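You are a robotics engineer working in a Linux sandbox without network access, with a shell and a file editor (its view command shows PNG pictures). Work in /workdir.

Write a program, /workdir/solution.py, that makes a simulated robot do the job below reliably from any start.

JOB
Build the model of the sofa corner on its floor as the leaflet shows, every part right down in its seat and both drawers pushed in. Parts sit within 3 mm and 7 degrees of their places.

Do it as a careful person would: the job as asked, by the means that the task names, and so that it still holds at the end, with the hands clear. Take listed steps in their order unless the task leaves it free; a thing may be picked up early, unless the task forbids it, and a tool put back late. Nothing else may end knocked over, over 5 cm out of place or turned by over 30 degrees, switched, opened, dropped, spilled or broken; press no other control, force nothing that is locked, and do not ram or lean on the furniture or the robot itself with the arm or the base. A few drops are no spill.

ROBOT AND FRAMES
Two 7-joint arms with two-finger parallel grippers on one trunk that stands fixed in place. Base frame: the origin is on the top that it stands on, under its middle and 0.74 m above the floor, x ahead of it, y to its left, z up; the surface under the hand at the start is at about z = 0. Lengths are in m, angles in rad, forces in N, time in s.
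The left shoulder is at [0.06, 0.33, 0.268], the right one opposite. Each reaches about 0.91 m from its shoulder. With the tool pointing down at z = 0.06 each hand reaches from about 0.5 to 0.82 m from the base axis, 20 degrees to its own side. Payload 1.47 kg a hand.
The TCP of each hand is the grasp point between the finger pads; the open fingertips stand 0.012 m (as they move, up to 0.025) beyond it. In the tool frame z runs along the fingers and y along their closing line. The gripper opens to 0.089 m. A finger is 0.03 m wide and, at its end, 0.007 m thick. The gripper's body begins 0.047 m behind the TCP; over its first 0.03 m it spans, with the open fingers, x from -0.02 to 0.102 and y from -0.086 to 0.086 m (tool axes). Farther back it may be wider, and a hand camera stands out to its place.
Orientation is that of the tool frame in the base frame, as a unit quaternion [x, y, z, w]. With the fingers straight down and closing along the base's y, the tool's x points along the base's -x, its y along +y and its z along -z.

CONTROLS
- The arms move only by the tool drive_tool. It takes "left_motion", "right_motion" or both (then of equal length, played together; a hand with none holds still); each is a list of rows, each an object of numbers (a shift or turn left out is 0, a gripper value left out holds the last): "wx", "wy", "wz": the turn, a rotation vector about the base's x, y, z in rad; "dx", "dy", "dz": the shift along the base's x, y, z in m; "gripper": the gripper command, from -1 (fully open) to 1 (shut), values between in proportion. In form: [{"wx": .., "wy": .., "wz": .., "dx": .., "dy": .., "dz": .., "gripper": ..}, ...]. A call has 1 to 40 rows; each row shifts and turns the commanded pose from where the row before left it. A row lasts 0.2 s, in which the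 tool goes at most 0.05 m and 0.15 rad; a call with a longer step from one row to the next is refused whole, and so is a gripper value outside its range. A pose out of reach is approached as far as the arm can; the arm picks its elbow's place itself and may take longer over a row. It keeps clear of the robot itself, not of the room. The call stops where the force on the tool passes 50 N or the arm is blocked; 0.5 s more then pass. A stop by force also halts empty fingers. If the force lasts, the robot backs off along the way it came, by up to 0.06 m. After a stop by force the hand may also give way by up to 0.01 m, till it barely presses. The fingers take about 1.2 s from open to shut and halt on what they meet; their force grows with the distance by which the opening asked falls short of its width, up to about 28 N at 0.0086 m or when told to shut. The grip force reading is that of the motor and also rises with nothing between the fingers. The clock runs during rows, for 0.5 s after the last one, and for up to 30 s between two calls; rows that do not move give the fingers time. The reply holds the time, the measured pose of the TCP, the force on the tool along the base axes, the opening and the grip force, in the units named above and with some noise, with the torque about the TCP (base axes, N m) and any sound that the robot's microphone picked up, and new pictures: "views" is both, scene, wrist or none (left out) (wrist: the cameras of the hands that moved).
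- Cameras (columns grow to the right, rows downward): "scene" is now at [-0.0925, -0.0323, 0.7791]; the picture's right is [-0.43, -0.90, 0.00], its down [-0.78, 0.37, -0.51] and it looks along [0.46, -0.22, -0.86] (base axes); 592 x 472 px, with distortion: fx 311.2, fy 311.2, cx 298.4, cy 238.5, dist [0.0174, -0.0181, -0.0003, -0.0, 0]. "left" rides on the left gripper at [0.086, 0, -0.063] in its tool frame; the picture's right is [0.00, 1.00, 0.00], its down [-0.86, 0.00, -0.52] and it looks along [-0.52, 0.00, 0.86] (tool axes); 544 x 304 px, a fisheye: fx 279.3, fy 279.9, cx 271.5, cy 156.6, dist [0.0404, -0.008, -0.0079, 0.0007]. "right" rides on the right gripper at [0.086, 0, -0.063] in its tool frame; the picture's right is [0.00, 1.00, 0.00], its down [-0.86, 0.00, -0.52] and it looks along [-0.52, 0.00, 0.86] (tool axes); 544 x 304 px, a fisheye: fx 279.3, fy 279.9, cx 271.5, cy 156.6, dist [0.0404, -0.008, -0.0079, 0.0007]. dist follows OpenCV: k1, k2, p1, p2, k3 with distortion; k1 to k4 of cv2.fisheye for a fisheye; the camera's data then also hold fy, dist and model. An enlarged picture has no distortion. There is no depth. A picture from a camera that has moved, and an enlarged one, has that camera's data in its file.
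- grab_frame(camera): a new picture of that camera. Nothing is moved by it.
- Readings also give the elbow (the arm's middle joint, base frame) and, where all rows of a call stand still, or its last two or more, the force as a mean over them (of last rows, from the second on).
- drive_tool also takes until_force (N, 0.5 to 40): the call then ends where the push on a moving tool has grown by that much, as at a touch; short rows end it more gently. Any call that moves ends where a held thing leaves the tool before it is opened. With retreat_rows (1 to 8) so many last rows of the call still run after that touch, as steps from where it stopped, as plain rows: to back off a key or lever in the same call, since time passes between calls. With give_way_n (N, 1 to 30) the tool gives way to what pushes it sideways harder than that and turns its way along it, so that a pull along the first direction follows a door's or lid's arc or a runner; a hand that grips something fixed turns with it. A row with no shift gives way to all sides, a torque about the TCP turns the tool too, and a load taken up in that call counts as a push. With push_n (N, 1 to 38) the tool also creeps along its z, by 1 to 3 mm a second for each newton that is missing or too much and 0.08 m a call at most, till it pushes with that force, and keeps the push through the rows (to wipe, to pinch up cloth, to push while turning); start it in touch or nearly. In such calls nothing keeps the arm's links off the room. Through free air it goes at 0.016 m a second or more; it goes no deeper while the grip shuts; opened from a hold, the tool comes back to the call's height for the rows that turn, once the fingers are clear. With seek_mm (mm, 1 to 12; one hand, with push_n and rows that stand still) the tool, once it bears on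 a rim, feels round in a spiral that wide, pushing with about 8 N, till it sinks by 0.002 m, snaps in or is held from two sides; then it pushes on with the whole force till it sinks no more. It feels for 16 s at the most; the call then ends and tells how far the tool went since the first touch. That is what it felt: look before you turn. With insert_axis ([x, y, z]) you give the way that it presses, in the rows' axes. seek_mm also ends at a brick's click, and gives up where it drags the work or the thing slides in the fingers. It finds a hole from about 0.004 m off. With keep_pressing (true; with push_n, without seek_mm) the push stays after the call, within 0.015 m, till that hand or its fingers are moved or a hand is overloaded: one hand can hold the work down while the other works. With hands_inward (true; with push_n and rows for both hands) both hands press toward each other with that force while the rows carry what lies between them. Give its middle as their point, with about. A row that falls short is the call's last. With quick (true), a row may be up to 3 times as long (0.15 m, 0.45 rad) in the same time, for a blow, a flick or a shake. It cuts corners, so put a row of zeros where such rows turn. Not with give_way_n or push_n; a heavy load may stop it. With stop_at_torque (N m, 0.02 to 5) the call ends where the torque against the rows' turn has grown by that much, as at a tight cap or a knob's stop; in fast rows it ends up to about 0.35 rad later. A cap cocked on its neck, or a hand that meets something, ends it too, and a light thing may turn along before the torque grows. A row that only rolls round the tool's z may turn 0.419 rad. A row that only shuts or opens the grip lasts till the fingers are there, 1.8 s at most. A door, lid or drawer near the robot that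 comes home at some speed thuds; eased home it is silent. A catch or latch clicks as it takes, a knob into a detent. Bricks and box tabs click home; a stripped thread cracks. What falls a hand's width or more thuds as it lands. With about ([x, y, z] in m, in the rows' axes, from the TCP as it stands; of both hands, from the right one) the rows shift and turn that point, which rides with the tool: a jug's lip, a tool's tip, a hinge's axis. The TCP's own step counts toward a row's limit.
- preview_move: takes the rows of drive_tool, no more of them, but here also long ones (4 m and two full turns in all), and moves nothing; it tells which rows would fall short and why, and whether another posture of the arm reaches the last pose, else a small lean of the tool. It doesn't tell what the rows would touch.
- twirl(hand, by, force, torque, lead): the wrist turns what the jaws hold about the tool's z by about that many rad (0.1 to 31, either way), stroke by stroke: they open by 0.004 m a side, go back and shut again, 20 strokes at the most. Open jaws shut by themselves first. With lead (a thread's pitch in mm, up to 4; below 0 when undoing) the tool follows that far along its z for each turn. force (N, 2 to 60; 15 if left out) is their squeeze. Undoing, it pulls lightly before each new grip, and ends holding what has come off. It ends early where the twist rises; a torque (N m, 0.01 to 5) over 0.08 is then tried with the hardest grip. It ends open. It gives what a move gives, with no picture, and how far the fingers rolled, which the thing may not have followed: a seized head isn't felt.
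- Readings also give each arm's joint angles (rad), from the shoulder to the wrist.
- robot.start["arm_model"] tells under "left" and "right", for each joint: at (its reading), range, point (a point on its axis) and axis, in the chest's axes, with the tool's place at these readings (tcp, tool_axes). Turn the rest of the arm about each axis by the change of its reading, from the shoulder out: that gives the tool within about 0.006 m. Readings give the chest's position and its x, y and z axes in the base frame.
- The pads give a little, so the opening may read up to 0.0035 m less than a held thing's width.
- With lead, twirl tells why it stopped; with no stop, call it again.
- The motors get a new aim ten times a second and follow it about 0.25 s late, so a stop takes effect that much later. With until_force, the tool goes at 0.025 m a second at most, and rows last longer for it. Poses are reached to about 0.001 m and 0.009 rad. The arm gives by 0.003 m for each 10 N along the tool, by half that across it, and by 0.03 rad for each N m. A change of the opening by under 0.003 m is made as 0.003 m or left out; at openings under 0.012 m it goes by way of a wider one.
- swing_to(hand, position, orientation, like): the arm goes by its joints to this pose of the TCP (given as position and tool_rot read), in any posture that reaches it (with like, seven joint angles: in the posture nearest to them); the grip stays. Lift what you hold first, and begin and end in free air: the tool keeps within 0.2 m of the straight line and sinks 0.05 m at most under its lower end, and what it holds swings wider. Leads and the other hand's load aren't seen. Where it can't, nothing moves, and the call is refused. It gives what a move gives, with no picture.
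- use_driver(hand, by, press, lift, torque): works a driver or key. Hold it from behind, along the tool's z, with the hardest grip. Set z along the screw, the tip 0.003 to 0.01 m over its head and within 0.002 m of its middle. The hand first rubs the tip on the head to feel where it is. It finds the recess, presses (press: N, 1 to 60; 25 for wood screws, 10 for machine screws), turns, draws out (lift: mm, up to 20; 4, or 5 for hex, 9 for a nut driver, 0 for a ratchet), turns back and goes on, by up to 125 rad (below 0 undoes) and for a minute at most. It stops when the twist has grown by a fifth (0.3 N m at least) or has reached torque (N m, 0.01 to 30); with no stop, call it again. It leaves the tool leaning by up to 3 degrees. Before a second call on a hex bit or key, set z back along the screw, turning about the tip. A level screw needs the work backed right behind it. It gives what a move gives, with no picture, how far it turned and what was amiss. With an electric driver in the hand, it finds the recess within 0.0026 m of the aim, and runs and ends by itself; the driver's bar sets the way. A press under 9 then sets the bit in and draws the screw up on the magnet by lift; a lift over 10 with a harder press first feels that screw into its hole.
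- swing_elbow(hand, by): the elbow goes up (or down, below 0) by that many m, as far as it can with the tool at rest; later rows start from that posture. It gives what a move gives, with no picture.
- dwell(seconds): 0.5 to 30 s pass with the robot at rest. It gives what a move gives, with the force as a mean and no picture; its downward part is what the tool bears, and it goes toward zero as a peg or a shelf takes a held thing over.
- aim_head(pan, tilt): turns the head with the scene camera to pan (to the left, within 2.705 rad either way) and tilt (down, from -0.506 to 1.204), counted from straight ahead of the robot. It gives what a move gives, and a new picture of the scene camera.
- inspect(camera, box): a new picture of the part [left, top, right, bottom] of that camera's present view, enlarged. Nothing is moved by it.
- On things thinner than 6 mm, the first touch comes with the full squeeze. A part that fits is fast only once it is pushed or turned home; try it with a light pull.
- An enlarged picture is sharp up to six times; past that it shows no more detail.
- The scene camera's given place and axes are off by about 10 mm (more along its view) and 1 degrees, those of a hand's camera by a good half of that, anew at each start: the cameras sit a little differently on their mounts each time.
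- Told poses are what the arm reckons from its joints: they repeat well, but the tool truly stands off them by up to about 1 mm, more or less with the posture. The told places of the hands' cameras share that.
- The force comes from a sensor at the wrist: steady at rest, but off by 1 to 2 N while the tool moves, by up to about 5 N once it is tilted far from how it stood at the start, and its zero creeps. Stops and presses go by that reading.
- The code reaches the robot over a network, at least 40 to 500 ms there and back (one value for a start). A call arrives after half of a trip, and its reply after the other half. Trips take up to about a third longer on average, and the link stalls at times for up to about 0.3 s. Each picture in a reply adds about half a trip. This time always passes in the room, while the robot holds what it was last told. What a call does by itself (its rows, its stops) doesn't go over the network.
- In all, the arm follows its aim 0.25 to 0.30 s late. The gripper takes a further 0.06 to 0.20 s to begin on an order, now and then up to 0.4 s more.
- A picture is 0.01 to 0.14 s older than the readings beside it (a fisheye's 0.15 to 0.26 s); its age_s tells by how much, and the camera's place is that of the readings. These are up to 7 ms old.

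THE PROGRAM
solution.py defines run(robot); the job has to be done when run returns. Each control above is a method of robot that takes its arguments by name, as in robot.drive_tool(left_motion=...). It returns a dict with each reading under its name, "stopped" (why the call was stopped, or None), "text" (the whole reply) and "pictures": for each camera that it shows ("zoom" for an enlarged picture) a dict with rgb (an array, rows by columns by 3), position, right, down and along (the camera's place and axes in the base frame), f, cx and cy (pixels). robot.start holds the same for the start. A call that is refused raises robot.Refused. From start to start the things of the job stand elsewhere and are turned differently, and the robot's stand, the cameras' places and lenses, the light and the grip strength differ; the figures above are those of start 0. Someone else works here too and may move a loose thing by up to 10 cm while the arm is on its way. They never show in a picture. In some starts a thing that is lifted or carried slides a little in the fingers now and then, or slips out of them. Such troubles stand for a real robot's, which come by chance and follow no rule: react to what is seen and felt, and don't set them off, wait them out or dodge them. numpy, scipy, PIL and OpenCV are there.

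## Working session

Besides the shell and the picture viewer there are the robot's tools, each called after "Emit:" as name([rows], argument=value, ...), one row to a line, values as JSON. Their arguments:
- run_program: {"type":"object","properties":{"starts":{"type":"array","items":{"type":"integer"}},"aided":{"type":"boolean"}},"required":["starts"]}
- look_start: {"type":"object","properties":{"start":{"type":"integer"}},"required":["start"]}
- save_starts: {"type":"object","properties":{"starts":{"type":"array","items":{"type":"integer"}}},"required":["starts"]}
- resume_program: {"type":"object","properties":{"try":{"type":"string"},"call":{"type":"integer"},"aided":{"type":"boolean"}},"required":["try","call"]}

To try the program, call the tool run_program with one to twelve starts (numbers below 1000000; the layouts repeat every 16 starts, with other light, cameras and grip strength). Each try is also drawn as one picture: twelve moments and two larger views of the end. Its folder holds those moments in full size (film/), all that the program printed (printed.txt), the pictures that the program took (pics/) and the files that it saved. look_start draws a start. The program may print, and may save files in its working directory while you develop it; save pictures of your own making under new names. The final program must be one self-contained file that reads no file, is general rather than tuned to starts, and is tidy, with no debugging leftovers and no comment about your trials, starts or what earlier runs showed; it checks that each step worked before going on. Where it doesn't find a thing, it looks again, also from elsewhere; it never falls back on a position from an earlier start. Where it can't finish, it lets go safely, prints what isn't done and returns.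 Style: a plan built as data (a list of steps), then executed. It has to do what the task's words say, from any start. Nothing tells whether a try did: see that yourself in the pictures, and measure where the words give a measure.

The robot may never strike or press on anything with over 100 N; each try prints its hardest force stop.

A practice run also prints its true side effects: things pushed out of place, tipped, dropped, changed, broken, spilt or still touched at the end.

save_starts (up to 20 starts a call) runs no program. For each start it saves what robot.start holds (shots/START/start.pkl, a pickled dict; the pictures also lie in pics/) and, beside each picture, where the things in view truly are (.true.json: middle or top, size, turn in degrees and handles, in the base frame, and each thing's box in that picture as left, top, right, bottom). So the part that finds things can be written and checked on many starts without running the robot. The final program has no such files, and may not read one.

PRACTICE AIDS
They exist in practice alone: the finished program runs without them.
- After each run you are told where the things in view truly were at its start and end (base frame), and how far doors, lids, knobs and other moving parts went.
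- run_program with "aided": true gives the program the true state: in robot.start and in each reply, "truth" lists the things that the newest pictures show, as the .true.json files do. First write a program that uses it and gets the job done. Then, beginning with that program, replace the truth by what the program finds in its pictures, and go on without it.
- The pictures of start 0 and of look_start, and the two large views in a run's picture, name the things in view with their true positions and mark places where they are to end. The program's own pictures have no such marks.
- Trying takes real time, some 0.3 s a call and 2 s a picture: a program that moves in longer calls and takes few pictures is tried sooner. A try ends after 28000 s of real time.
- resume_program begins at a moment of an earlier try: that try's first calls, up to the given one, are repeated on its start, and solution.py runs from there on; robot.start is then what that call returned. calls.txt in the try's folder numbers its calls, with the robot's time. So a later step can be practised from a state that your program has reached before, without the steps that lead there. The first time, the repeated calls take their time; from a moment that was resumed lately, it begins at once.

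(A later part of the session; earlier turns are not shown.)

```bash
cd /workdir; cat src/j_work.py src/d_parts.py
```

```text
# ---------------------------------------------------------------------------
# Picking up, carrying and seating
# ---------------------------------------------------------------------------

TOUCH, FIRM = 5.0, 12.0     # N: the sofa and the lamp tip under more than a touch, the floor doesn't
CREEP = 1.2 * MM        # a row's length where a touch is expected
LOW_HOVER = 7 * MM      # how far before the mouth of the seat the last picture is taken
SEATED = 1.5 * MM       # how far short of the end of its way a part may stop
ENTERED = 2.5 * MM      # from this depth on a part stands in its seat and sinks home by itself
PECKS = np.array([(0, 0), (0, 0), (1.3, 0), (-1.3, 0), (0, 1.1), (0, -1.1), (2.6, 0), (-2.6, 0)]) * MM
SURE = 0.72             # the least match of a part that is where it is thought to be


def refit_held(view, kind, hold, cover):
    """The tool's frame in the held part's as a picture shows it: where it was, slid down, or also tipped in the fingers.

    One picture tells these only roughly, so a change has to be many times its standard error.
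    """
    down = -view.tool[2, :3]
    axes = frame(turn=np.c_[np.cross((0, 1, 0), down), (0, 1, 0), down]) @ frame((0, 0, 0.015))

    def pose(x):
        return axes @ twist(x) @ inv(axes) @ inv(hold)

    def place(v, x):
        return inv(v.T) @ v.tool @ pose(x)

    best = fit([view], kind.shape, place, np.zeros(6), np.array([0.3, 0.4, 0.3, 4, 6, 8]) * MM, cover, widths=(0.7, 0.4, 0.3))
    notes = [best.match]
    for tip, freedom, times in ((0.006, 2, 4), (0.2, 4, 6)):
        steps = grid((0, 1), (0, 1), (0.01, 0.001), (0, 1), (tip, 0.02), (0, 1)) + (0, 0, 0.007, 0, 0, 0)
        moved = fit([view], kind.shape, place, np.zeros(6), [0.4 * MM, 0.4 * MM, 8 * MM, 0.005, tip, 0.008], cover,
                    (steps, 0.018 + tip * kind.shape.radius, 0.6 * MM))
        if moved.match > best.match + 0.12 and abs(moved.x[freedom]) > times * moved.spread[freedom]:
            best = moved
        notes += [moved.x[[2, 4]] * 1e3, moved.match]
    say("held", kind.name, best.x * 1e3, *notes)
    return inv(pose(best.x))


def holding(carry):
    return abs(carry.arm.gap - carry.width + 1.5 * MM) < 3.5 * MM


def check_hold(carry):
    """Note where the carried part is now; raises Lost if it has left the fingers."""
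    carry.thing.pose = carry.arm.tool @ inv(carry.hold)
    if not holding(carry) or "left the tool" in (carry.arm.rig.reading["stopped"] or ""):
        say("slip", carry.arm.gap * 1e3, carry.arm.rig.reading["stopped"], carry.thing.middle * 1e3)
        raise Lost(carry.thing, "slipped out of the fingers")


class Blocked(Trouble):
    """A carry can't be done in the way planned."""

    def __init__(self, carry, what, blame):
        super().__init__(f"the {carry.arm.name} hand can't {what} the {carry.thing.kind.name} that way", blame)


class Worker:
    """Does the handling of one part at a time."""

    def __init__(self, room, mover):
        self.room, self.mover = room, mover
        self.carry = None       # the carry under way, from shutting the fingers to opening them
        self.faint = []         # things as they fitted a close picture only poorly

    def free_hand(self):
        """Put back what a hand still holds after a mishap."""
        carry, self.carry = self.carry, None
        if carry and holding(carry):
            check_hold(carry)
            self.put_back(carry)

    def look_at(self, arm, thing):
        """Set the pose of a loose thing right from a picture close by; False if the picture doesn't bear it out."""
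        view = arm.picture(thing.middle, thing.kind.shape.radius + 0.035)
        found, result = refit(thing, [view], self.room.cover([thing]), 8 * MM, 10 * DEG)
        say("look", thing.kind.name, (found.middle - thing.middle) * 1e3, yaw_of(found.pose @ inv(thing.pose)) / DEG, result.match, result.seen)
        show("look", view, [found])
        repeats = sum(other.kind is thing.kind and alike(other, found, 4 * MM, 10 * DEG) for other in self.faint)
        if result.match < SURE - 0.1 * min(repeats, 2):
            self.faint.append(found)
            return False
        thing.pose = found.pose
        return True

    def approach(self, carry):
        try:
            arrived = self.mover.visit(carry.arm, raised(carry.grasp, carry.look), carry.opening)
        except Trouble as trouble:
            print(f"On the way to the {carry.thing.kind.name}: {trouble}.")
            arrived = False
        if not arrived:
            raise Blocked(carry, "reach", carry.stances[:1])

    def pick(self, carry):
        """Take hold of the part from above it; its hold in the carry is then the measured one."""
        arm, thing, planned = carry.arm, carry.thing, carry.grasp
        if not self.look_at(arm, thing):
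            raise Lost(thing, "is not where it was seen", carry.stances[:1])
        gaps = carry.width, carry.opening
        for other in self.room.things:
            if other.kind.grips and other is not thing and not other.seated and hand_room(carry.grasp[None], gaps, other.blocks)[0] < 6 * MM:
                self.look_at(arm, other)
        change = step_between(planned, carry.grasp)
        if norm(change[:3]) > 0.012 or norm(change[3:]) > 0.25 or hand_room(carry.grasp[None], gaps, self.room.blocks([thing]))[0] < 1 * MM:
            raise Trouble(f"the {thing.kind.name} needs another grasp")
        if not arm.can_follow([raised(carry.grasp, carry.look - 0.012), carry.grasp]):
            raise Blocked(carry, "reach", carry.stances[:1])
        arm.drive(raised(carry.grasp, carry.look - 0.012), rest=0)
        if arm.drive(carry.grasp, pace=0.005, until_force=TOUCH) and norm(step_between(carry.grasp, arm.tool)[:3]) > 1.5 * MM:
            say("stopped", step_between(carry.grasp, arm.tool) * 1e3, arm.force, arm.read("ft_torque"))
            arm.drive(raised(carry.grasp, carry.look))
            raise Lost(thing, "could not be reached without a touch", carry.stances[:1])
        thing.pose, carry.spin = thing.pose @ carry.spin, np.eye(4)
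        self.grip(carry)

    def shove(self, carry):
        """Bear on the part's top or on the ground behind it with the shut fingers, and move them along."""
        arm, start, end = carry.arm, carry.grasp, carry.landing @ carry.hold
        if not arm.can_follow([start, end]):
            raise Blocked(carry, "reach", carry.stances[:1])
        arm.drive(raised(start, 0.01), pace=0.02, rest=0, until_force=TOUCH)
        if arm.drive(raised(start, -0.01), pace=2 * MM, rest=0, until_force=3.0):
            arm.drive(shifted(arm.aim, end[:3, 3] - start[:3, 3]), pace=3 * MM, push_n=5)
            carry.thing.pose = carry.landing
        arm.drive(raised(arm.aim, carry.look), pace=0.015)

    def grip(self, carry):
        """Shut the fingers, and measure how the part sits in them."""
        arm, thing = carry.arm, carry.thing
        arm.set_gap(0.0)
        view = arm.picture(thing.middle, thing.kind.shape.radius + 0.008)
        found, result = refit(thing, [view], self.room.cover([thing]), 3 * MM, 4 * DEG)
        say("grip", arm.gap * 1e3, carry.width * 1e3, (inv(arm.tool) @ np.r_[found.middle - thing.middle, 0])[:3] * 1e3, yaw_of(found.pose @ inv(thing.pose)) / DEG, result.match, result.seen)
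        show("grip", view, [found])
        if result.seen < 0.15:
            found.pose = view.tool @ inv(carry.hold)
        if not holding(carry) or (result.seen >= 0.15 and result.match < 0.45):
            self.let_go(arm, min(max(carry.opening, arm.gap + 8 * MM), OPEN), carry.look * UP)
            raise Lost(thing, "could not be gripped", carry.stances[:1])
        thing.pose, carry.origin, carry.hold = found.pose, found.pose, inv(found.pose) @ view.tool
        self.carry = carry

    def let_go(self, arm, gap, away):
        arm.set_gap(gap)
        self.carry = None
        arm.drive(shifted(arm.aim, away), pace=0.015)

    def transport(self, carry, pose):
        """Carry the part to a pose; False if there is no way."""
        try:
            arrived = self.mover.go(carry.arm, pose @ carry.hold, carry.width, (carry.thing, inv(carry.hold)))
        except Trouble as trouble:
            print(f"On the way with the {carry.thing.kind.name}: {trouble}.")
            arrived = False
        check_hold(carry)
        return arrived

    def bring(self, carry):
        """Carry the part to just before its landing."""
        stances = carry.stances
        if not self.transport(carry, shifted(carry.landing, carry.standoff)):
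            raise Blocked(carry, "carry", stances)

    def put_back(self, carry):
        """Stand the part where it was taken from or, if there is no way there, on what is under it."""
        if norm(carry.thing.pose[:3, 3] - carry.origin[:3, 3]) < 3 * MM or self.transport(carry, raised(carry.origin, 0.02)):
            self.set_down(carry, carry.origin, carry.opening)
        else:
            self.set_down(carry, raised(carry.thing.pose, -carry.thing.corners[:, 2].min()), carry.opening)
            raise Lost(carry.thing, "had to be left on the way")

    def set_down(self, carry, pose, release):
        """Lower the carried part from above a pose till it touches, and let go."""
        arm, thing = carry.arm, carry.thing
        view = arm.picture(thing.middle, thing.kind.shape.radius + 0.02)
        carry.hold = refit_held(view, thing.kind, carry.hold, ())
        goal = pose @ carry.hold
        if not arm.drive(raised(goal, 4 * MM), pace=0.005, until_force=TOUCH):
            arm.drive(raised(goal, -3 * MM), pace=CREEP, rest=0, until_force=3.0)
        check_hold(carry)
        say("set down", step_between(goal, arm.tool) * 1e3)
        thing.pose = pose
        self.let_go(arm, release, 0.04 * UP)

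    def sight(self, view, thing, carrier):
        """The carrier's pose as this view shows it, where the camera's own errors are those for the part."""
        floor = self.room.floor
        seen, r1 = fit_freely(view, LANDMARKS, floor.pose, np.array([1.5, 1.5, 0.7, 2, 2, 4]) * MM, (1.2, 0.7, 0.4, 0.3), self.room.cover([floor]))
        error = seen @ inv(floor.pose)
        say("floor", r1.x * 1e3, r1.spread[:3] * 1e3, r1.match, r1.seen)
        if carrier is not floor:
            cover = [(shape, error @ pose) for shape, pose in self.room.cover([carrier, thing])] + [(thing.kind.shape, thing.pose)]
            slack = np.array([1.5, 1.5, 0.4, 2, 2, 1e-3 if carrier.kind.turns == ROUND else 10]) * MM
            seen, r2 = fit_freely(view, carrier.kind.shape, error @ carrier.pose, slack, (1.2, 0.7, 0.4, 0.3), cover)
            say("carrier", r2.x * 1e3, r2.spread[:3] * 1e3, r2.match, r2.seen)
        return seen

    def sight_seat(self, carry, carrier):
        """The tool frame at which the held part is in its seat, from a picture of both."""
        arm, thing = carry.arm, carry.thing
        check_hold(carry)
        view = arm.picture(carry.landing[:3, 3], 0.11)
        carry.hold = refit_held(view, thing.kind, carry.hold, self.room.cover([thing]))
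        thing.pose = view.tool @ inv(carry.hold)
        seen = self.sight(view, thing, carrier)
        show("seat", view, [thing, Thing(carrier.kind, seen)])
        return seen @ inv(carrier.pose) @ carry.landing @ carry.hold

    def insert(self, carry, carrier, entry):
        """Move the carried part home in its seat, trying a little to each side if need be; False if it doesn't go in.

        Round parts tip in the fingers when they are dragged, so only flat ones feel for the seat.
        """
        arm, way = carry.arm, unit(entry)
        goal = self.sight_seat(carry, carrier)
        if norm(carry.standoff) > norm(entry) + LOW_HOVER + 6 * MM:
            arm.drive(shifted(goal, carry.standoff + 3 * MM * way), rest=0)
            arm.drive(shifted(goal, -entry - LOW_HOVER * way), pace=0.005, rest=2, until_force=TOUCH)
            goal = self.sight_seat(carry, carrier)
        firm, sideways = carrier.kind is FLOOR, unit(np.cross(goal[:3, 1], way))
        for count, aside in enumerate(PECKS):
            aim = shifted(goal, aside @ [sideways, np.cross(way, sideways)])
            arm.drive(shifted(aim, -entry - 6 * MM * way), shifted(aim, -entry - 2.5 * MM * way), rest=1)
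            check_hold(carry)
            stopped = arm.drive(shifted(aim, (1.5 if firm else 3) * MM * way), pace=CREEP, rest=0, until_force=FIRM if firm else TOUCH)
            check_hold(carry)
            short = (goal[:3, 3] - arm.tool[:3, 3]) @ way
            say("insert", bool(stopped), "short", short * 1e3, "off", step_between(goal, arm.tool) * 1e3, arm.force)
            if count and firm and carry.thing.kind.turns != ROUND and short > norm(entry) - ENTERED:
                arm.play([{}] * 2, push_n=10, seek_mm=3, insert_axis=way.tolist())
                check_hold(carry)
                short = (goal[:3, 3] - arm.tool[:3, 3]) @ way
                say("seek", step_between(goal, arm.tool) * 1e3, arm.rig.reading["stopped"])
            if short < (norm(entry) - ENTERED if way[2] < -0.9 else SEATED):
                return True
            arm.drive(shifted(arm.aim, -(max(norm(entry) - short, 0) + 5 * MM) * way), pace=0.004, rest=2)
            goal = self.sight_seat(carry, carrier)
        return False

    def seat(self, carry, carrier, entry):
        """Put the carried part home and let go; its pose is then the one that a last picture shows."""
        arm, thing = carry.arm, carry.thing
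        if not self.insert(carry, carrier, entry):
            arm.drive(shifted(carry.landing, carry.standoff) @ carry.hold, pace=0.01)
            thing.doubt = True
            raise Blocked(carry, "seat", carry.stances[1:])
        thing.pose = carry.landing
        self.let_go(arm, carry.release, -0.012 * unit(entry))
        arm.drive(raised(arm.aim, 0.04), rest=2)
        view = arm.picture(thing.middle, max(thing.kind.shape.radius + 0.03, 0.09))
        error = self.sight(view, thing, self.room.floor) @ inv(self.room.floor.pose)
        cover = [(shape, error @ pose) for shape, pose in self.room.cover([thing])]
        slack = np.array([2, 2, 1, 20, 20, 1e-3 if thing.kind.turns == ROUND else 20]) * MM
        pose, result = fit_freely(view, thing.kind.shape, error @ carry.landing, slack, (1.5, 1, 0.6, 0.4), cover)
        say("after", result.x * 1e3, result.match, result.seen)
        show("after", view, [Thing(thing.kind, pose)])
        if result.match < 0.55 or result.seen < 0.05 or norm(result.x[:3]) > 2 * MM:
            raise Lost(thing, "is not to be seen in its seat")
        thing.pose = inv(error) @ pose


# ---------------------------------------------------------------------------
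# The kit (mm). Each part has its origin in the middle of its underside,
# x to the right and y to the back as it stands in the model.
# ---------------------------------------------------------------------------

X, Y, Z = range(3)
ROUND = 0

# Colours as they differ from the table's: log red/green, log green/blue, log brightness.
BEECH, YELLOW, BRASS = (0.08, 0.10, -0.15), (0.03, 0.80, 0.0), (0.11, 0.44, -0.2)
GREY, BLUE, DARK, BLACK = (-0.07, -0.14, 0.1), (-0.2, -0.3, 0.1), (-0.05, -0.22, -0.9), (0.0, -0.07, -1.3)
GREEN, TEAL, BROWN = (-0.32, -0.06, 0.0), (-0.45, -0.16, -0.6), (0.11, -0.05, -0.55)


@dataclass(eq=False)
class Kind:
    name: str
    shape: Shape
    colours: tuple = ()
    grips: tuple = ()       # (closing axis, x, y and z range of what the pads can bear on)
    turns: int = 1          # in how many ways it can be turned on the spot and look the same
    falls: tuple = ()       # the sides that it readily comes to lie on
    perches: tuple = ()     # other sides that it can stand on
    mirrors: bool = False   # its sides mirror the table, so only upper faces show its colour

    def __post_init__(self):
        self.blocks = np.array([block(*np.c_[s.corners.min(0), s.corners.max(0)] / MM) for s in self.shape.solids])
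        self.bulk = block(*np.c_[self.shape.low, self.shape.high] / MM)[None]
        self.rests = [np.eye(4)] + [self.lying_on(side) for side in (*self.falls, *self.perches)]

    def lying_on(self, side):
        """Its pose on the table, with that side down and its middle over the origin."""
        planes = ConvexHull(self.shape.corners).equations
        nearness = planes[:, :3] @ side / -(planes[:, :3] @ self.shape.middle + planes[:, 3])
        down = unit(planes[nearness > nearness.max() * (1 - 1e-6), :3].mean(0))
        T = frame(turn=Rotation.align_vectors([-UP], [down])[0].as_matrix())
        return shifted(T, -np.r_[apply(T, self.shape.middle)[:2], apply(T, self.shape.corners)[:, 2].min()])


@dataclass(eq=False)
class Thing:
    kind: Kind
    pose: np.ndarray
    seated: bool = False
    doubt: bool = False     # its sides were not clearly told apart
    fallen: bool = False    # it may have come to lie on any of them

    @property
    def middle(self):
        return apply(self.pose, self.kind.shape.middle)

    @property
    def corners(self):
        return apply(self.pose, self.kind.shape.corners)

    @property
    def blocks(self):
        return carried(self.pose, self.kind.blocks)

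    @property
    def coloured(self):
        """For each solid, the corners of what shows the part's colour."""
        clouds = [apply(self.pose, solid.corners) for solid in self.kind.shape.solids]
        return [c[c[:, 2] > c[:, 2].max() - 1 * MM] for c in clouds] if self.kind.mirrors else clouds


def cushion(name, size, axes, holes, **more):
    flat = [span(length - 6, middle) for length, middle in zip(size, (0, 0, size[2] / 2))]
    whole = [span(size[0]), span(size[1]), (0, size[2])]
    grips = [(axis, *flat[:axis], whole[axis], *flat[axis + 1:]) for axis in axes]
    return Kind(name, Shape([box(*whole, rounded=4)], holes), [YELLOW], grips, **more)


def pin(x, y, foot, top, radius=3.0):
    return turned([(foot, radius), (top - 2, radius), (top, radius - 1.3)], x, y, 16)


def sockets(*places):
    return [circle(x, y, 0, 3.4, 12)[::-1] for x, y in places]


def on_front(outline):
    """An outline drawn on a level face, stood up so that it faces the front."""
    return np.array(outline)[:, [0, 2, 1]]


FRONT, REAR, LEFT, RIGHT, HEAD = (0, -1, 0), (0, 1, 0), (-1, 0, 0), (1, 0, 0), (0, 0, 1)
BASE_PINS = [(s * x, y) for s in BOTH for x, y in ((14.7, -8.2), (50.7, -8.2), (75.2, -19.2), (75.2, 2.8), (55, 21.2))]
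BUTTONS = [on_front(circle(6.43 * k, z, -7.35, 1.95, 8)) for k in range(-9, 10, 2) for z in (24.9, 38.9)]

FLOOR = Kind("floor", Shape(
    [box((-150, 210), (-140, 80), (0, 30), outlined=False)],
    [circle(66 * i, 17 * j, 30, 4.45, 16) for i in BOTH for j in BOTH]
    + [rectangle(32 * i, -94, 30, 12.65, 48.6) for i in BOTH]
    + [rectangle(0, 66, 30, 200.9, 12.75), rectangle(152, 26, 30, 100.8, 40.7), circle(-120, 22, 30, 16.3)]))
LANDMARKS = Shape(FLOOR.shape.solids, FLOOR.shape.holes, [rectangle(30, -30, 30, 360, 220), rectangle(-1.4, -50, 30.4, 187, 164.2)])
LEG = Kind("leg", Shape([turned([(0, 3.2), (1, 4.15), (10.6, 4.15)]), turned([(10.6, 4.3), (22.2, 6.5), (32.1, 6.5)]),
                         pin(0, 0, 32.1, 39, 3.5)]),
           [BEECH], [(X, span(13), span(4), (22.2, 32.1)), (Z, span(6), span(6), (0, 39))], ROUND, falls=[FRONT])
BASE = Kind("base", Shape([box(span(167.8), span(57.8), (0, 16), rounded=3)] + [pin(x, y, 16, 23.8) for x, y in BASE_PINS],
                          sockets(*itertools.product((-66, 66), (-17, 17)))),
            [YELLOW], [(Y, span(162), span(57.8), (2.5, 13.5))], perches=[HEAD, LEFT, RIGHT])
PAD = cushion("pad", (63.8, 40.8, 13.9), (X, Y), sockets((-18, 0), (18, 0)), turns=2, falls=[HEAD], perches=[FRONT, REAR])
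BACK = cushion("back", (167.8, 14.7, 50), (Y, Z), BUTTONS + sockets((-55, 0), (55, 0)),
               falls=[FRONT, REAR], perches=[LEFT, RIGHT])
ARMREST = cushion("armrest", (16.9, 40.8, 32.2), (X, Y, Z), sockets((0, -11), (0, 11)),
                  turns=2, falls=[RIGHT], perches=[FRONT, REAR, HEAD])
TRESTLE = Kind("trestle", Shape([box(span(12), span(48), (0, 12.5)), box(span(12), span(48), (34, 41.4)), pin(0, 0, 41.4, 50)]
                                + [box(span(12), span(4.9, 21.55 * s), (12.5, 34)) for s in BOTH]),
               [GREY], [(Y, span(12), span(48), (0, 41.4)), (X, span(12), span(48), (34, 41.4))], 2,
               falls=[RIGHT], perches=[FRONT], mirrors=True)
TOP = Kind("table top", Shape([box(span(103.7), span(53.6), (0, 8.5))]),
           [GREEN], [(Y, span(103.7), span(53.6), (0, 8.5))], 2)
STAND = Kind("lamp stand", Shape([turned([(0, 14.2), (2, 15.75), (11.9, 15.75)], creases=True), turned([(82, 5.9), (100, 5.9)], creases=True),
                                  turned([(11.9, 11), (64, 6)], outlined=False), turned([(64, 6), (82, 4.5)], outlined=False),
                                  pin(0, 0, 100, 112)]),
             [BRASS], [(X, span(11.8), span(4), (82, 100)), (X, span(31.5), span(4), (2, 11.9))], ROUND, falls=[FRONT])
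SHADE = Kind("lampshade", Shape([turned([(0, 18), (27, 17.1)], creases=True)], sockets((0, 0))),
             [GREY], [(X, span(35.5), span(4), (0, 27)), (Z, span(24), span(24), (0, 27))], ROUND, falls=[FRONT, HEAD])
SIDEBOARD = Kind("sideboard", Shape([Solid(rectangle(0, 0, 0, 97.4, 37.4) + rectangle(0, 0, 1.3, 100, 40) + rectangle(0, 0, 77.4, 100, 40))],
                                    [circle(26, 0, 77.4, 7.5)] + [on_front(rectangle(24 * s, 56.5, -20, 44, 21)) for s in BOTH]),
                 [DARK, BLACK], [(Y, span(100), span(40), (0, 77.4)), (Z, span(100), span(40), (0, 77.4))],
                 falls=[FRONT, REAR], perches=[LEFT, RIGHT])
VASE = Kind("vase", Shape([turned([(0, 6.7), (8.2, 6.7)]), turned([(8.2, 7), (13.6, 9.5), (23.8, 9.5), (30.5, 4.7)]),
                           turned([(30.5, 4.7), (36.8, 5.85)], creases=True)]),
            [TEAL], [(X, span(19), span(4), (13.6, 23.8)), (Z, span(8), span(8), (0, 36.8))], ROUND, falls=[FRONT])
DRAWER = Kind("drawer", Shape([Solid([corner for y, less in ((-11, 0), (22, 0), (24, 4))
                                      for corner in on_front(rectangle(0, 9.85, y, 42.8 - less, 19.7 - less))]),
                               box(span(12), (-24, -11), (4.5, 15.3))]),
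              [DARK], [(X, span(12), (-24, -11), (4.5, 15.3)), (X, span(42.8), (-11, 24), (0, 19.7)),
                       (Z, span(12), (-24, -11), (4.5, 15.3)), (Z, span(42.8), (-11, 24), (0, 19.7))], perches=[LEFT, RIGHT, REAR])
WINDOW = Kind("window", Shape([box(span(200), span(12), (0, 139))]),
              [GREY, BLUE], [(Y, span(200), span(12), (0, 139))], 2, perches=[FRONT])
WINDOW.rests[0] = upright(0, 0, 6.5 * MM)

WINDOW_RACK = Kind("window rack", Shape([box(span(220), span(40), (0, 16))]), [BROWN], turns=2)
LEG_RACK = Kind("leg rack", Shape([box(span(160), span(40), (0, 16))], [circle(20 * k, 0, 16, 4.9, 12) for k in (-3, -1, 1, 3)]),
                [BROWN], turns=2)
LEAFLET = Kind("leaflet", Shape([Solid([(210 * s, y + t, z) for s in BOTH for y, z in ((0, 0), (151, 262)) for t in (0, 4)], False)]))
LEAFLET.blocks = np.vstack([carried(frame(turn=(-30 * DEG, 0, 0)), [block(span(432), (-6, 10), (0, 310))]),
                            [block(span(428), (-22, 175), (0, 12)), block(span(300), (80, 175), (0, 140))]])
```

```bash
cd /workdir; cat src/i_grasp.py
```

```text
# ---------------------------------------------------------------------------
# Choosing the hand, the grasp and the way for carrying a part
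# ---------------------------------------------------------------------------

PAD_HALF, PAD_LENGTH = 15 * MM, 30 * MM
STEEPEST = 62 * DEG
MARGINS = {9 * MM: 0.0, 5 * MM: 0.15, 2.5 * MM: 0.5}      # how far each finger stands off the part, and the cost
LEAST_ROOM = 1.4 * MM
BERTHS = 21 * MM, 8 * MM    # the room between the hand and the robot's body: what it always allows, and what it may
REGRIP = 4.0            # the cost of one more carry


@dataclass
class Holds:
    """Ways to hold a part: tool frames in its frame, with the width gripped, the cost and a number for each orientation."""
    frames: np.ndarray
    widths: np.ndarray
    costs: np.ndarray
    groups: np.ndarray


@functools.cache
def holds_of(kind):
    found, group = [], 0
    for rank, (axis, *ranges) in enumerate(kind.grips):
        low, high = np.array(ranges).T * MM
        width, size = high[axis] - low[axis], (high - low) * (np.arange(3) != axis)
        cells = np.clip(size // MM, 1, 40).astype(int)
        face = (np.indices(cells).reshape(3, -1).T + 0.5) / cells * size - size / 2
        area = np.prod(np.delete(size, axis))
        signs = (1,) if kind.turns == ROUND and axis != Z else BOTH
        angles = (0,) if kind.turns == ROUND and axis == Z else np.arange(0, 360, 15) * DEG
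        for sign, angle in itertools.product(signs, angles):
            y = sign * np.eye(3)[axis]
            z = Rotation.from_rotvec(angle * y).apply(np.roll(y, 1))
            turn = np.c_[np.cross(y, z), y, z]
            across, _, along = (face @ turn).T
            spacing = max(4 * MM if area > 100e-6 else 2 * MM, across.max() / 10)
            shift, tip = grid((min(across.max() + 9 * MM, 0.05), spacing), (14 * MM, 2 * MM)).T
            tip = tip + 18 * MM - np.abs(size @ np.abs(z)) / 2
            touch = (np.abs(across - shift[:, None]) < PAD_HALF) & (np.abs(along - tip[:, None] + PAD_LENGTH / 2) < PAD_LENGTH / 2)
            share = touch.mean(1) * area / min(area, 420e-6)
            middle = touch @ face / np.maximum(touch.sum(1, keepdims=True), 1)
            lever = norm((middle + (low + high) / 2 - kind.shape.middle)[:, :2], axis=1)
            cost = 1.5 * np.clip(1 - share, 0, 1) + lever / 0.04 + 0.4 * np.abs(middle @ turn[:, 0] - shift) / PAD_HALF + 0.4 * rank
            cost += 0.2 * np.abs(tip - middle @ z - 9 * MM) / PAD_LENGTH
            frames = np.tile(frame(turn=turn), (len(tip), 1, 1))
            frames[:, :3, 3] = (low + high) / 2 + np.outer(shift, turn[:, 0]) + np.outer(tip - fingertip(width), z)
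            good = touch.mean(1) > min(0.5, 45e-6 / area)
            for gap in (width + 2 * MM, width + 10 * MM):
                good &= clearance(carried(frames, hand_blocks(gap)), kind.blocks, 2 * MM) > 0.4 * MM
            good &= clearance(carried(frames, hand_blocks(width)[6:]), kind.blocks, 6 * MM) > 5 * MM
            found.append((frames[good], np.full(good.sum(), width), cost[good], np.full(good.sum(), group)))
            group += 1
    return Holds(*map(np.concatenate, zip(*found)))


def spins(turns):
    count = 24 if turns == ROUND else turns
    return np.array([upright(0, 0, 0, 2 * np.pi * k / count) for k in range(count)])


def hand_room(tools, gaps, obstacles, far=8 * MM):
    """The least clearance of the hand at these frames, with the fingers at any of the gaps."""
    return np.min([clearance(carried(tools, hand_blocks(gap)), obstacles, far) for gap in gaps], 0)


def stances(tools, widths, obstacles):
    """The cost of standing at each tool frame (a row for each hold), and the best opening of the fingers there."""
    tilt = np.arccos(np.clip(-tools[..., 2, 2], -1, 1))
    lean = np.abs(tools[..., 2, 1])
    usable = (tilt < STEEPEST) & (lean < 0.55)
    costs, openings = np.full(usable.shape, np.inf), np.zeros(usable.shape)
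    for width in np.unique(widths):
        these = usable & (widths == width)[:, None]
        height, shut = hand_room(tools[these], [width], [TABLE]), hand_room(tools[these], [width], obstacles)
        for margin, price in MARGINS.items():
            gap = min(width + 2 * margin, OPEN)
            room = np.minimum(shut, hand_room(tools[these], [gap], obstacles))
            low = np.minimum(height, hand_room(tools[these], [gap], [TABLE]))
            cost = price + 1.2 * (1 - room / (8 * MM)) ** 2 + 0.6 * np.clip(1 - low / (4 * MM), 0, 1) + (1.2 * tilt + 3 * lean)[these]
            cost[np.minimum(room, low) < LEAST_ROOM] = np.inf
            openings[these] = np.where(cost < costs[these], gap, openings[these])
            costs[these] = np.minimum(cost, costs[these])
    return costs, openings


def outlook(kind, pose, turns, usable, obstacles):
    """The tool frames of the usable holds on a part at this pose, a column for each turn; their costs and openings."""
    holds = holds_of(kind)
    tools = pose @ spins(turns) @ holds.frames[usable, None]
    return tools, *stances(tools, holds.widths[usable], obstacles)


@functools.cache
def table_holds(kind):
    """For each way that a part can rest, the holds in which it can be taken from the bare table."""
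    every = np.arange(len(holds_of(kind).costs))
    return [every[np.isfinite(outlook(kind, rest, own_turns(kind), every, [])[1]).any(1)] for rest in kind.rests]


def own_turns(kind):
    """In how many turns a loose part may be taken to stand."""
    return ROUND if kind.turns == ROUND else 1


def shoving_tools(thing, way):
    """Frames of the shut hand with its tip on a flat thing's top or on the ground behind the thing; and their costs."""
    low, high = thing.corners[:, 2].min(), thing.corners[:, 2].max()
    rear = thing.middle - way * ((thing.middle - thing.corners) @ way).max()
    points = [(*(rear - back * MM * way)[:2], low) for back in (11, 20)]
    points += [(*thing.middle[:2], high)] * bool(high - low < 0.7 * np.median(thing.kind.shape.high - thing.kind.shape.low))
    stands = list(itertools.product(points, np.arange(0, 360, 30) * DEG, (0, -0.35, 0.35, -0.6, 0.7, 1.0)))
    tools = np.array([pointing_down(point, yaw, tilt) @ frame((16 * MM * np.sign(tilt), 0, -fingertip(0))) for point, yaw, tilt in stands])
    clear = hand_room(raised(tools, 3 * MM), [0.0], thing.blocks) > 2 * MM
    return tools[clear], np.array([abs(tilt) + 0.5 * (point[2] == low) for point, _, tilt in stands])[clear]


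@dataclass
class Target:
    """Where a part is to go: its pose, the way of its last straight move, and in how many turns it may stand there."""
    pose: np.ndarray
    turns: int
    entry: np.ndarray


@dataclass
class Carry:
    arm: Arm
    thing: Thing
    width: float
    spin: np.ndarray        # how a round thing is taken to be turned where it stands
    hold: np.ndarray        # the tool in the thing's frame
    opening: float
    look: float             # how far above the grasp the hand stops to look
    landing: np.ndarray     # the thing's pose at the end
    standoff: np.ndarray    # from there to where the carrying ends
    release: float
    origin: np.ndarray = None   # where the thing was taken from

    @property
    def grasp(self):
        return self.thing.pose @ self.spin @ self.hold

    @property
    def stances(self):
        """The arm and its tool frame at the two ends."""
        return [(self.arm, self.grasp), (self.arm, self.landing @ self.hold)]


class Planner:
    def __init__(self, room, mover):
        self.room, self.mover = room, mover
        self.failures, self.used_places, self.berth = [], set(), BERTHS[0]

    def begin(self, bold=False):
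        """Forget what has been tried. A bold planner also tries grasps close to the robot's body."""
        self.failures, self.used_places, self.berth = [], set(), BERTHS[bold]

    def misgivings(self, arm, tools):
        """The cost of standing near where this arm has failed; twice in much the same way, or often, rules it out."""
        total = np.zeros(len(tools))
        for failed in (tool for who, tool in self.failures if who is arm):
            angle = np.arccos(np.clip((np.einsum("nij,ij->n", tools[:, :3, :3], failed[:3, :3]) - 1) / 2, -1, 1))
            total += np.exp(-(norm(tools[:, :3, 3] - failed[:3, 3], axis=1) / 0.08) ** 4) * (0.22 + 0.5 * np.exp(-(angle / 0.5) ** 2))
        return np.where(total < 1, 4 * total, np.inf)

    def reach_costs(self, arm, tools, costs, openings, groups):
        """The costs of these stances with what is awkward in them for this arm, and its last joint's angle."""
        costs, obstacles = costs.copy(), self.mover.obstacles(arm)
        for gap in np.unique(openings[np.isfinite(costs)]):
            these = np.isfinite(costs) & (openings == gap)
            room = hand_room(tools[these], [gap], self.mover.robot_blocks(arm), 0.03)
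            costs[these] += np.where(room > self.berth, np.interp(room, (0, BERTHS[0], 0.03), (12, 1, 0)), np.inf)
            costs[these] += self.misgivings(arm, tools[these])
        result, roll = np.full(costs.shape, np.inf), np.zeros(costs.shape)
        cells = [(rows, rows[costs[rows, column].argmin()], column) for rows in (np.flatnonzero(groups == g) for g in np.unique(groups))
                 for column in range(costs.shape[1]) if np.isfinite(costs[rows, column]).any()]
        if cells:
            goals = np.array([tools[row, column] for _, row, column in cells])
            q, miss = arm.chain.solve(goals, arm.chain.above(goals), 14)
            room = self.mover.arm_room(arm, q, obstacles)
            reach = norm(arm.chain.forward(q)[1][:, 4] - arm.chain.points[0], axis=1)
            cost = np.clip(1 - room / 0.02, 0, 1) + np.clip(reach - 0.5, 0, 1) / 0.2 + 0.1 * np.abs(q[:, 6]) + 0.15 * arm.parked
            for (rows, _, column), c, angle in zip(cells, np.where((miss < 1 * MM) & (room >= 0), cost, np.inf), q[:, 6]):
                result[rows, column], roll[rows, column] = c, angle
        return costs + result, roll

    def standoff(self, thing, target):
        """The shortest step back from the target that leaves the thing clear of everything."""
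        obstacles = self.room.blocks([thing])
        for more in np.arange(12, 120, 4) * MM:
            step = -target.entry - more * unit(target.entry)
            if clearance(carried(shifted(target.pose, step), thing.kind.bulk), obstacles) > 6 * MM:
                break
        return step

    def options(self, thing, target):
        """The grasps that suit both ends, best first."""
        kind, holds, obstacles = thing.kind, holds_of(thing.kind), self.room.blocks([thing])[1:]
        usable = np.arange(len(holds.costs))
        picks, pick_costs, openings = outlook(kind, thing.pose, own_turns(kind), usable, obstacles)
        usable = usable[np.isfinite(pick_costs).any(1)]
        places, place_costs, releases = outlook(kind, target.pose, target.turns, usable, obstacles)
        picks, pick_costs, openings, groups = picks[usable], pick_costs[usable], openings[usable], holds.groups[usable]
        pick_costs[np.isinf(place_costs).all(1)] = np.inf
        open_ones = np.isfinite(pick_costs)
        sight_lines = capsule(picks[open_ones, :3] @ (*CAMERA_PLACE, 1), thing.middle, 0.0)
        pick_costs[open_ones] += 1.5 * (clearance(sight_lines[:, None], obstacles, 4 * MM) < 3 * MM)
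        place_costs += 1.0 * np.clip(places[..., :3, 0] @ unit(target.entry) * (target.entry[2] == 0), 0, 1)
        standoff, found = self.standoff(thing, target), []
        for arm in self.mover.working_arms:
            pick, pick_roll = self.reach_costs(arm, picks, pick_costs, openings, groups)
            place, place_roll = self.reach_costs(arm, places, place_costs, releases, groups)
            for rows in (np.flatnonzero(groups == group) for group in np.unique(groups)):
                total = ((holds.costs[usable[rows], None] + pick[rows])[:, :, None] + place[rows, None]
                         + 0.1 * np.abs(pick_roll[rows, :, None] - place_roll[rows, None]))
                found += [(total[:, i, j].min(), arm, rows[total[:, i, j].argmin()], i, j) for i, j in np.argwhere(np.isfinite(total).any(0))]
        for _, arm, row, i, j in sorted(found, key=lambda option: option[0]):
            yield Carry(arm, thing, holds.widths[usable[row]], spins(own_turns(kind))[i], holds.frames[usable[row]],
                        openings[row, i], 0.0, target.pose @ spins(target.turns)[j], standoff, releases[row, j])

    def carry(self, thing, target, tries=14):
        """A way to take the thing to the target in one grasp, or None."""
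        barred = set()
        for carry in self.options(thing, target):
            ends = [(end, arm, carry.width, *np.round(tool[:3, :3].ravel() * 6)) for end, (arm, tool) in enumerate(carry.stances)]
            if barred.isdisjoint(ends):
                q = self.reach_grasp(carry)
                if q is not None and self.reach_landing(carry, q):
                    return carry
                barred.add(ends[q is not None])
                if len(barred) >= tries:
                    break
        return None

    def reach_grasp(self, carry):
        """The arm's posture at the grasp if it gets there, by way of a halt above it."""
        arm, grasp = carry.arm, carry.grasp
        tips = apply(grasp, (0, 0, fingertip(carry.opening)))[2]
        for above in (0.035, 0.06, 0.02, 0.1):
            carry.look = carry.thing.corners[:, 2].max() + above - tips
            for _, q in self.mover.approaches(arm, raised(grasp, carry.look), carry.opening)[:1]:
                return self.mover.line(arm, raised(grasp, carry.look), q, grasp)
        return None

    def reach_landing(self, carry, q):
        place = carry.landing @ carry.hold
        hover = shifted(place, carry.standoff)
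        routes = self.mover.routes(carry.arm, carry.grasp, q, hover, carry.width, (carry.thing, inv(carry.hold)))
        return any(self.mover.line(carry.arm, hover, q, place) is not None for _, q in routes[:2])

    def free_spots(self, thing, near):
        """Points on the bare table with room round them, those near a point first."""
        spots = grid((0.24, 0.03), (0.6, 0.03), (0, 1)) + (0.34, 0, 0)
        posts = capsule(spots, spots + 0.15 * UP, thing.kind.shape.radius)[:, None]
        room = clearance(posts, self.room.blocks([thing])[1:], 0.09)
        chosen = []
        for index in np.argsort(norm(spots - near, axis=1) - 5 * room):
            if len(chosen) < 4 and room[index] > 0.01 and all(norm(spots[index] - other) > 0.1 for other in chosen):
                chosen.append(spots[index])
        return chosen

    def prospects(self, thing, pose, turns, usable):
        """The cost of each arm's taking the thing in each hold at this pose, the hold's own cost halved."""
        holds = holds_of(thing.kind)
        tools, costs, openings = outlook(thing.kind, pose, turns, usable, self.room.blocks([thing])[1:])
        result = np.full((len(self.mover.working_arms), len(holds.costs)), np.inf, np.float32)
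        for row, arm in zip(result, self.mover.working_arms):
            row[usable] = self.reach_costs(arm, tools, costs, openings, holds.groups[usable])[0].min(1)
        return (result + holds.costs / 2).ravel()

    def stopovers(self, thing, target, rest_count):
        """Places on the table by way of which the thing gets to the target, best first; and which lead straight there."""
        kind, turns = thing.kind, own_turns(thing.kind)
        every = np.arange(len(holds_of(kind).costs))
        here, goal = self.prospects(thing, thing.pose, turns, every), self.prospects(thing, target.pose, target.turns, every)
        between = np.array([0.42, np.clip((thing.middle[1] + target.pose[1, 3]) / 2, -0.2, 0.2), 0])
        places, costs = [], []
        for spot, rest in itertools.product(self.free_spots(thing, between), range(rest_count)):
            model = Thing(kind, kind.rests[rest])
            for yaw in (0,) if spins_freely(model) else np.array((-90, 0, 90, 180)) * DEG:
                pose = upright(*spot, yaw) @ model.pose
                if tuple(np.round(pose.ravel(), 2)) not in self.used_places:
                    places.append(Target(pose, turns, -2 * MM * UP))
                    costs.append(self.prospects(thing, pose, turns, table_holds(kind)[rest]) + 0.2 * (rest > len(kind.falls)))
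        costs = np.reshape(costs, (len(places), len(here)))
        direct = to_go = (costs + goal).min(1)
        links = np.array([(costs + other).min(1) for other in costs]) + REGRIP
        for _ in range(3 * bool(places)):
            to_go = np.minimum(to_go, (links + to_go).min(1))
        total = (costs + here).min(1) + to_go
        return [(places[k], to_go[k] == direct[k]) for k in np.argsort(total)[:np.isfinite(total).sum()]]

    def could_go_on(self, thing, place, target):
        """Whether the thing could be taken to the target from another place."""
        pose, thing.pose = thing.pose, place.pose
        try:
            return self.carry(thing, target, 4) is not None
        finally:
            thing.pose = pose

    def detour(self, thing, target):
        """A carry to a free place from which the target is easier to reach, or None."""
        for rest_count in (1, len(thing.kind.rests))[int(thing.pose[2, 2] < 0.9):]:
            for place, direct in self.stopovers(thing, target, rest_count)[:8]:
                carry = self.carry(thing, place, 4)
                if carry and (not direct or self.could_go_on(thing, place, target)):
                    self.used_places.add(tuple(np.round(place.pose.ravel(), 2)))
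                    return carry
        return None

    def sweeps(self, thing):
        """The short, free ways over its support after which the thing can be gripped, best first, as frames along each."""
        holds, obstacles = holds_of(thing.kind), self.room.blocks([thing])[1:]
        steps = grid((0.06, 0.015), (0.06, 0.015), (0, 1))
        sweeps = np.array([[frame(share * step) for share in np.linspace(0, 1, 6)] for step in steps if norm(step) > 0.02])
        gaps = clearance(carried(sweeps @ raised(thing.pose, 2 * MM), thing.kind.bulk), obstacles)
        sweeps = sweeps[(gaps >= np.minimum(gaps[:, :1] - 0.2 * MM, 4 * MM)).all(1)]
        usable = np.flatnonzero(np.isfinite(outlook(thing.kind, thing.pose, 1, slice(None), [])[1]))
        usable = usable[::1 + len(usable) // 300]
        tools = sweeps[:, -1] @ thing.pose @ holds.frames[usable, None]
        costs = stances(tools, holds.widths[usable], obstacles)[0] + holds.costs[usable, None]
        costs += 60 * (0.06 - hand_room(tools, [OPEN / 2], [*TRUNK, *(arm.chain.column for arm in self.mover.rig.arms)], 0.06))
        costs = costs.min(0, initial=np.inf) + 10 * norm(sweeps[:, -1, :3, 3], axis=1)
        return sweeps[np.argsort(costs)[:np.isfinite(costs).sum()]]

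    def shove(self, thing):
        """A way to shift the thing with the shut fingers to where the hand has more room, or None."""
        obstacles = self.room.blocks([thing])[1:]
        for sweep in self.sweeps(thing)[:12]:
            tools, costs = shoving_tools(thing, unit(sweep[-1, :3, 3]))
            room = hand_room(raised(sweep[:, None] @ tools, 4 * MM), [0.0], obstacles).min(0)
            costs = np.where(room > 2.5 * MM, costs - room / (8 * MM), np.inf)
            ends, found = np.stack([tools, sweep[-1] @ tools], 1), []
            for arm in self.mover.working_arms:
                total = self.reach_costs(arm, ends, np.c_[costs, costs], np.zeros(ends.shape[:2]), np.arange(len(ends)))[0].sum(1)
                found += [(cost, arm, tool) for cost, tool in zip(total, tools) if cost < np.inf]
            for _, arm, tool in sorted(found, key=lambda option: option[0])[:5]:
                carry = Carry(arm, thing, 0.0, np.eye(4), inv(thing.pose) @ tool, 0.0, 0.0, sweep[-1] @ thing.pose, 0 * UP, 0.0)
                q = self.reach_grasp(carry)
                if q is not None and self.mover.line(arm, tool, q, sweep[-1] @ tool) is not None:
                    return carry
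        return None
```

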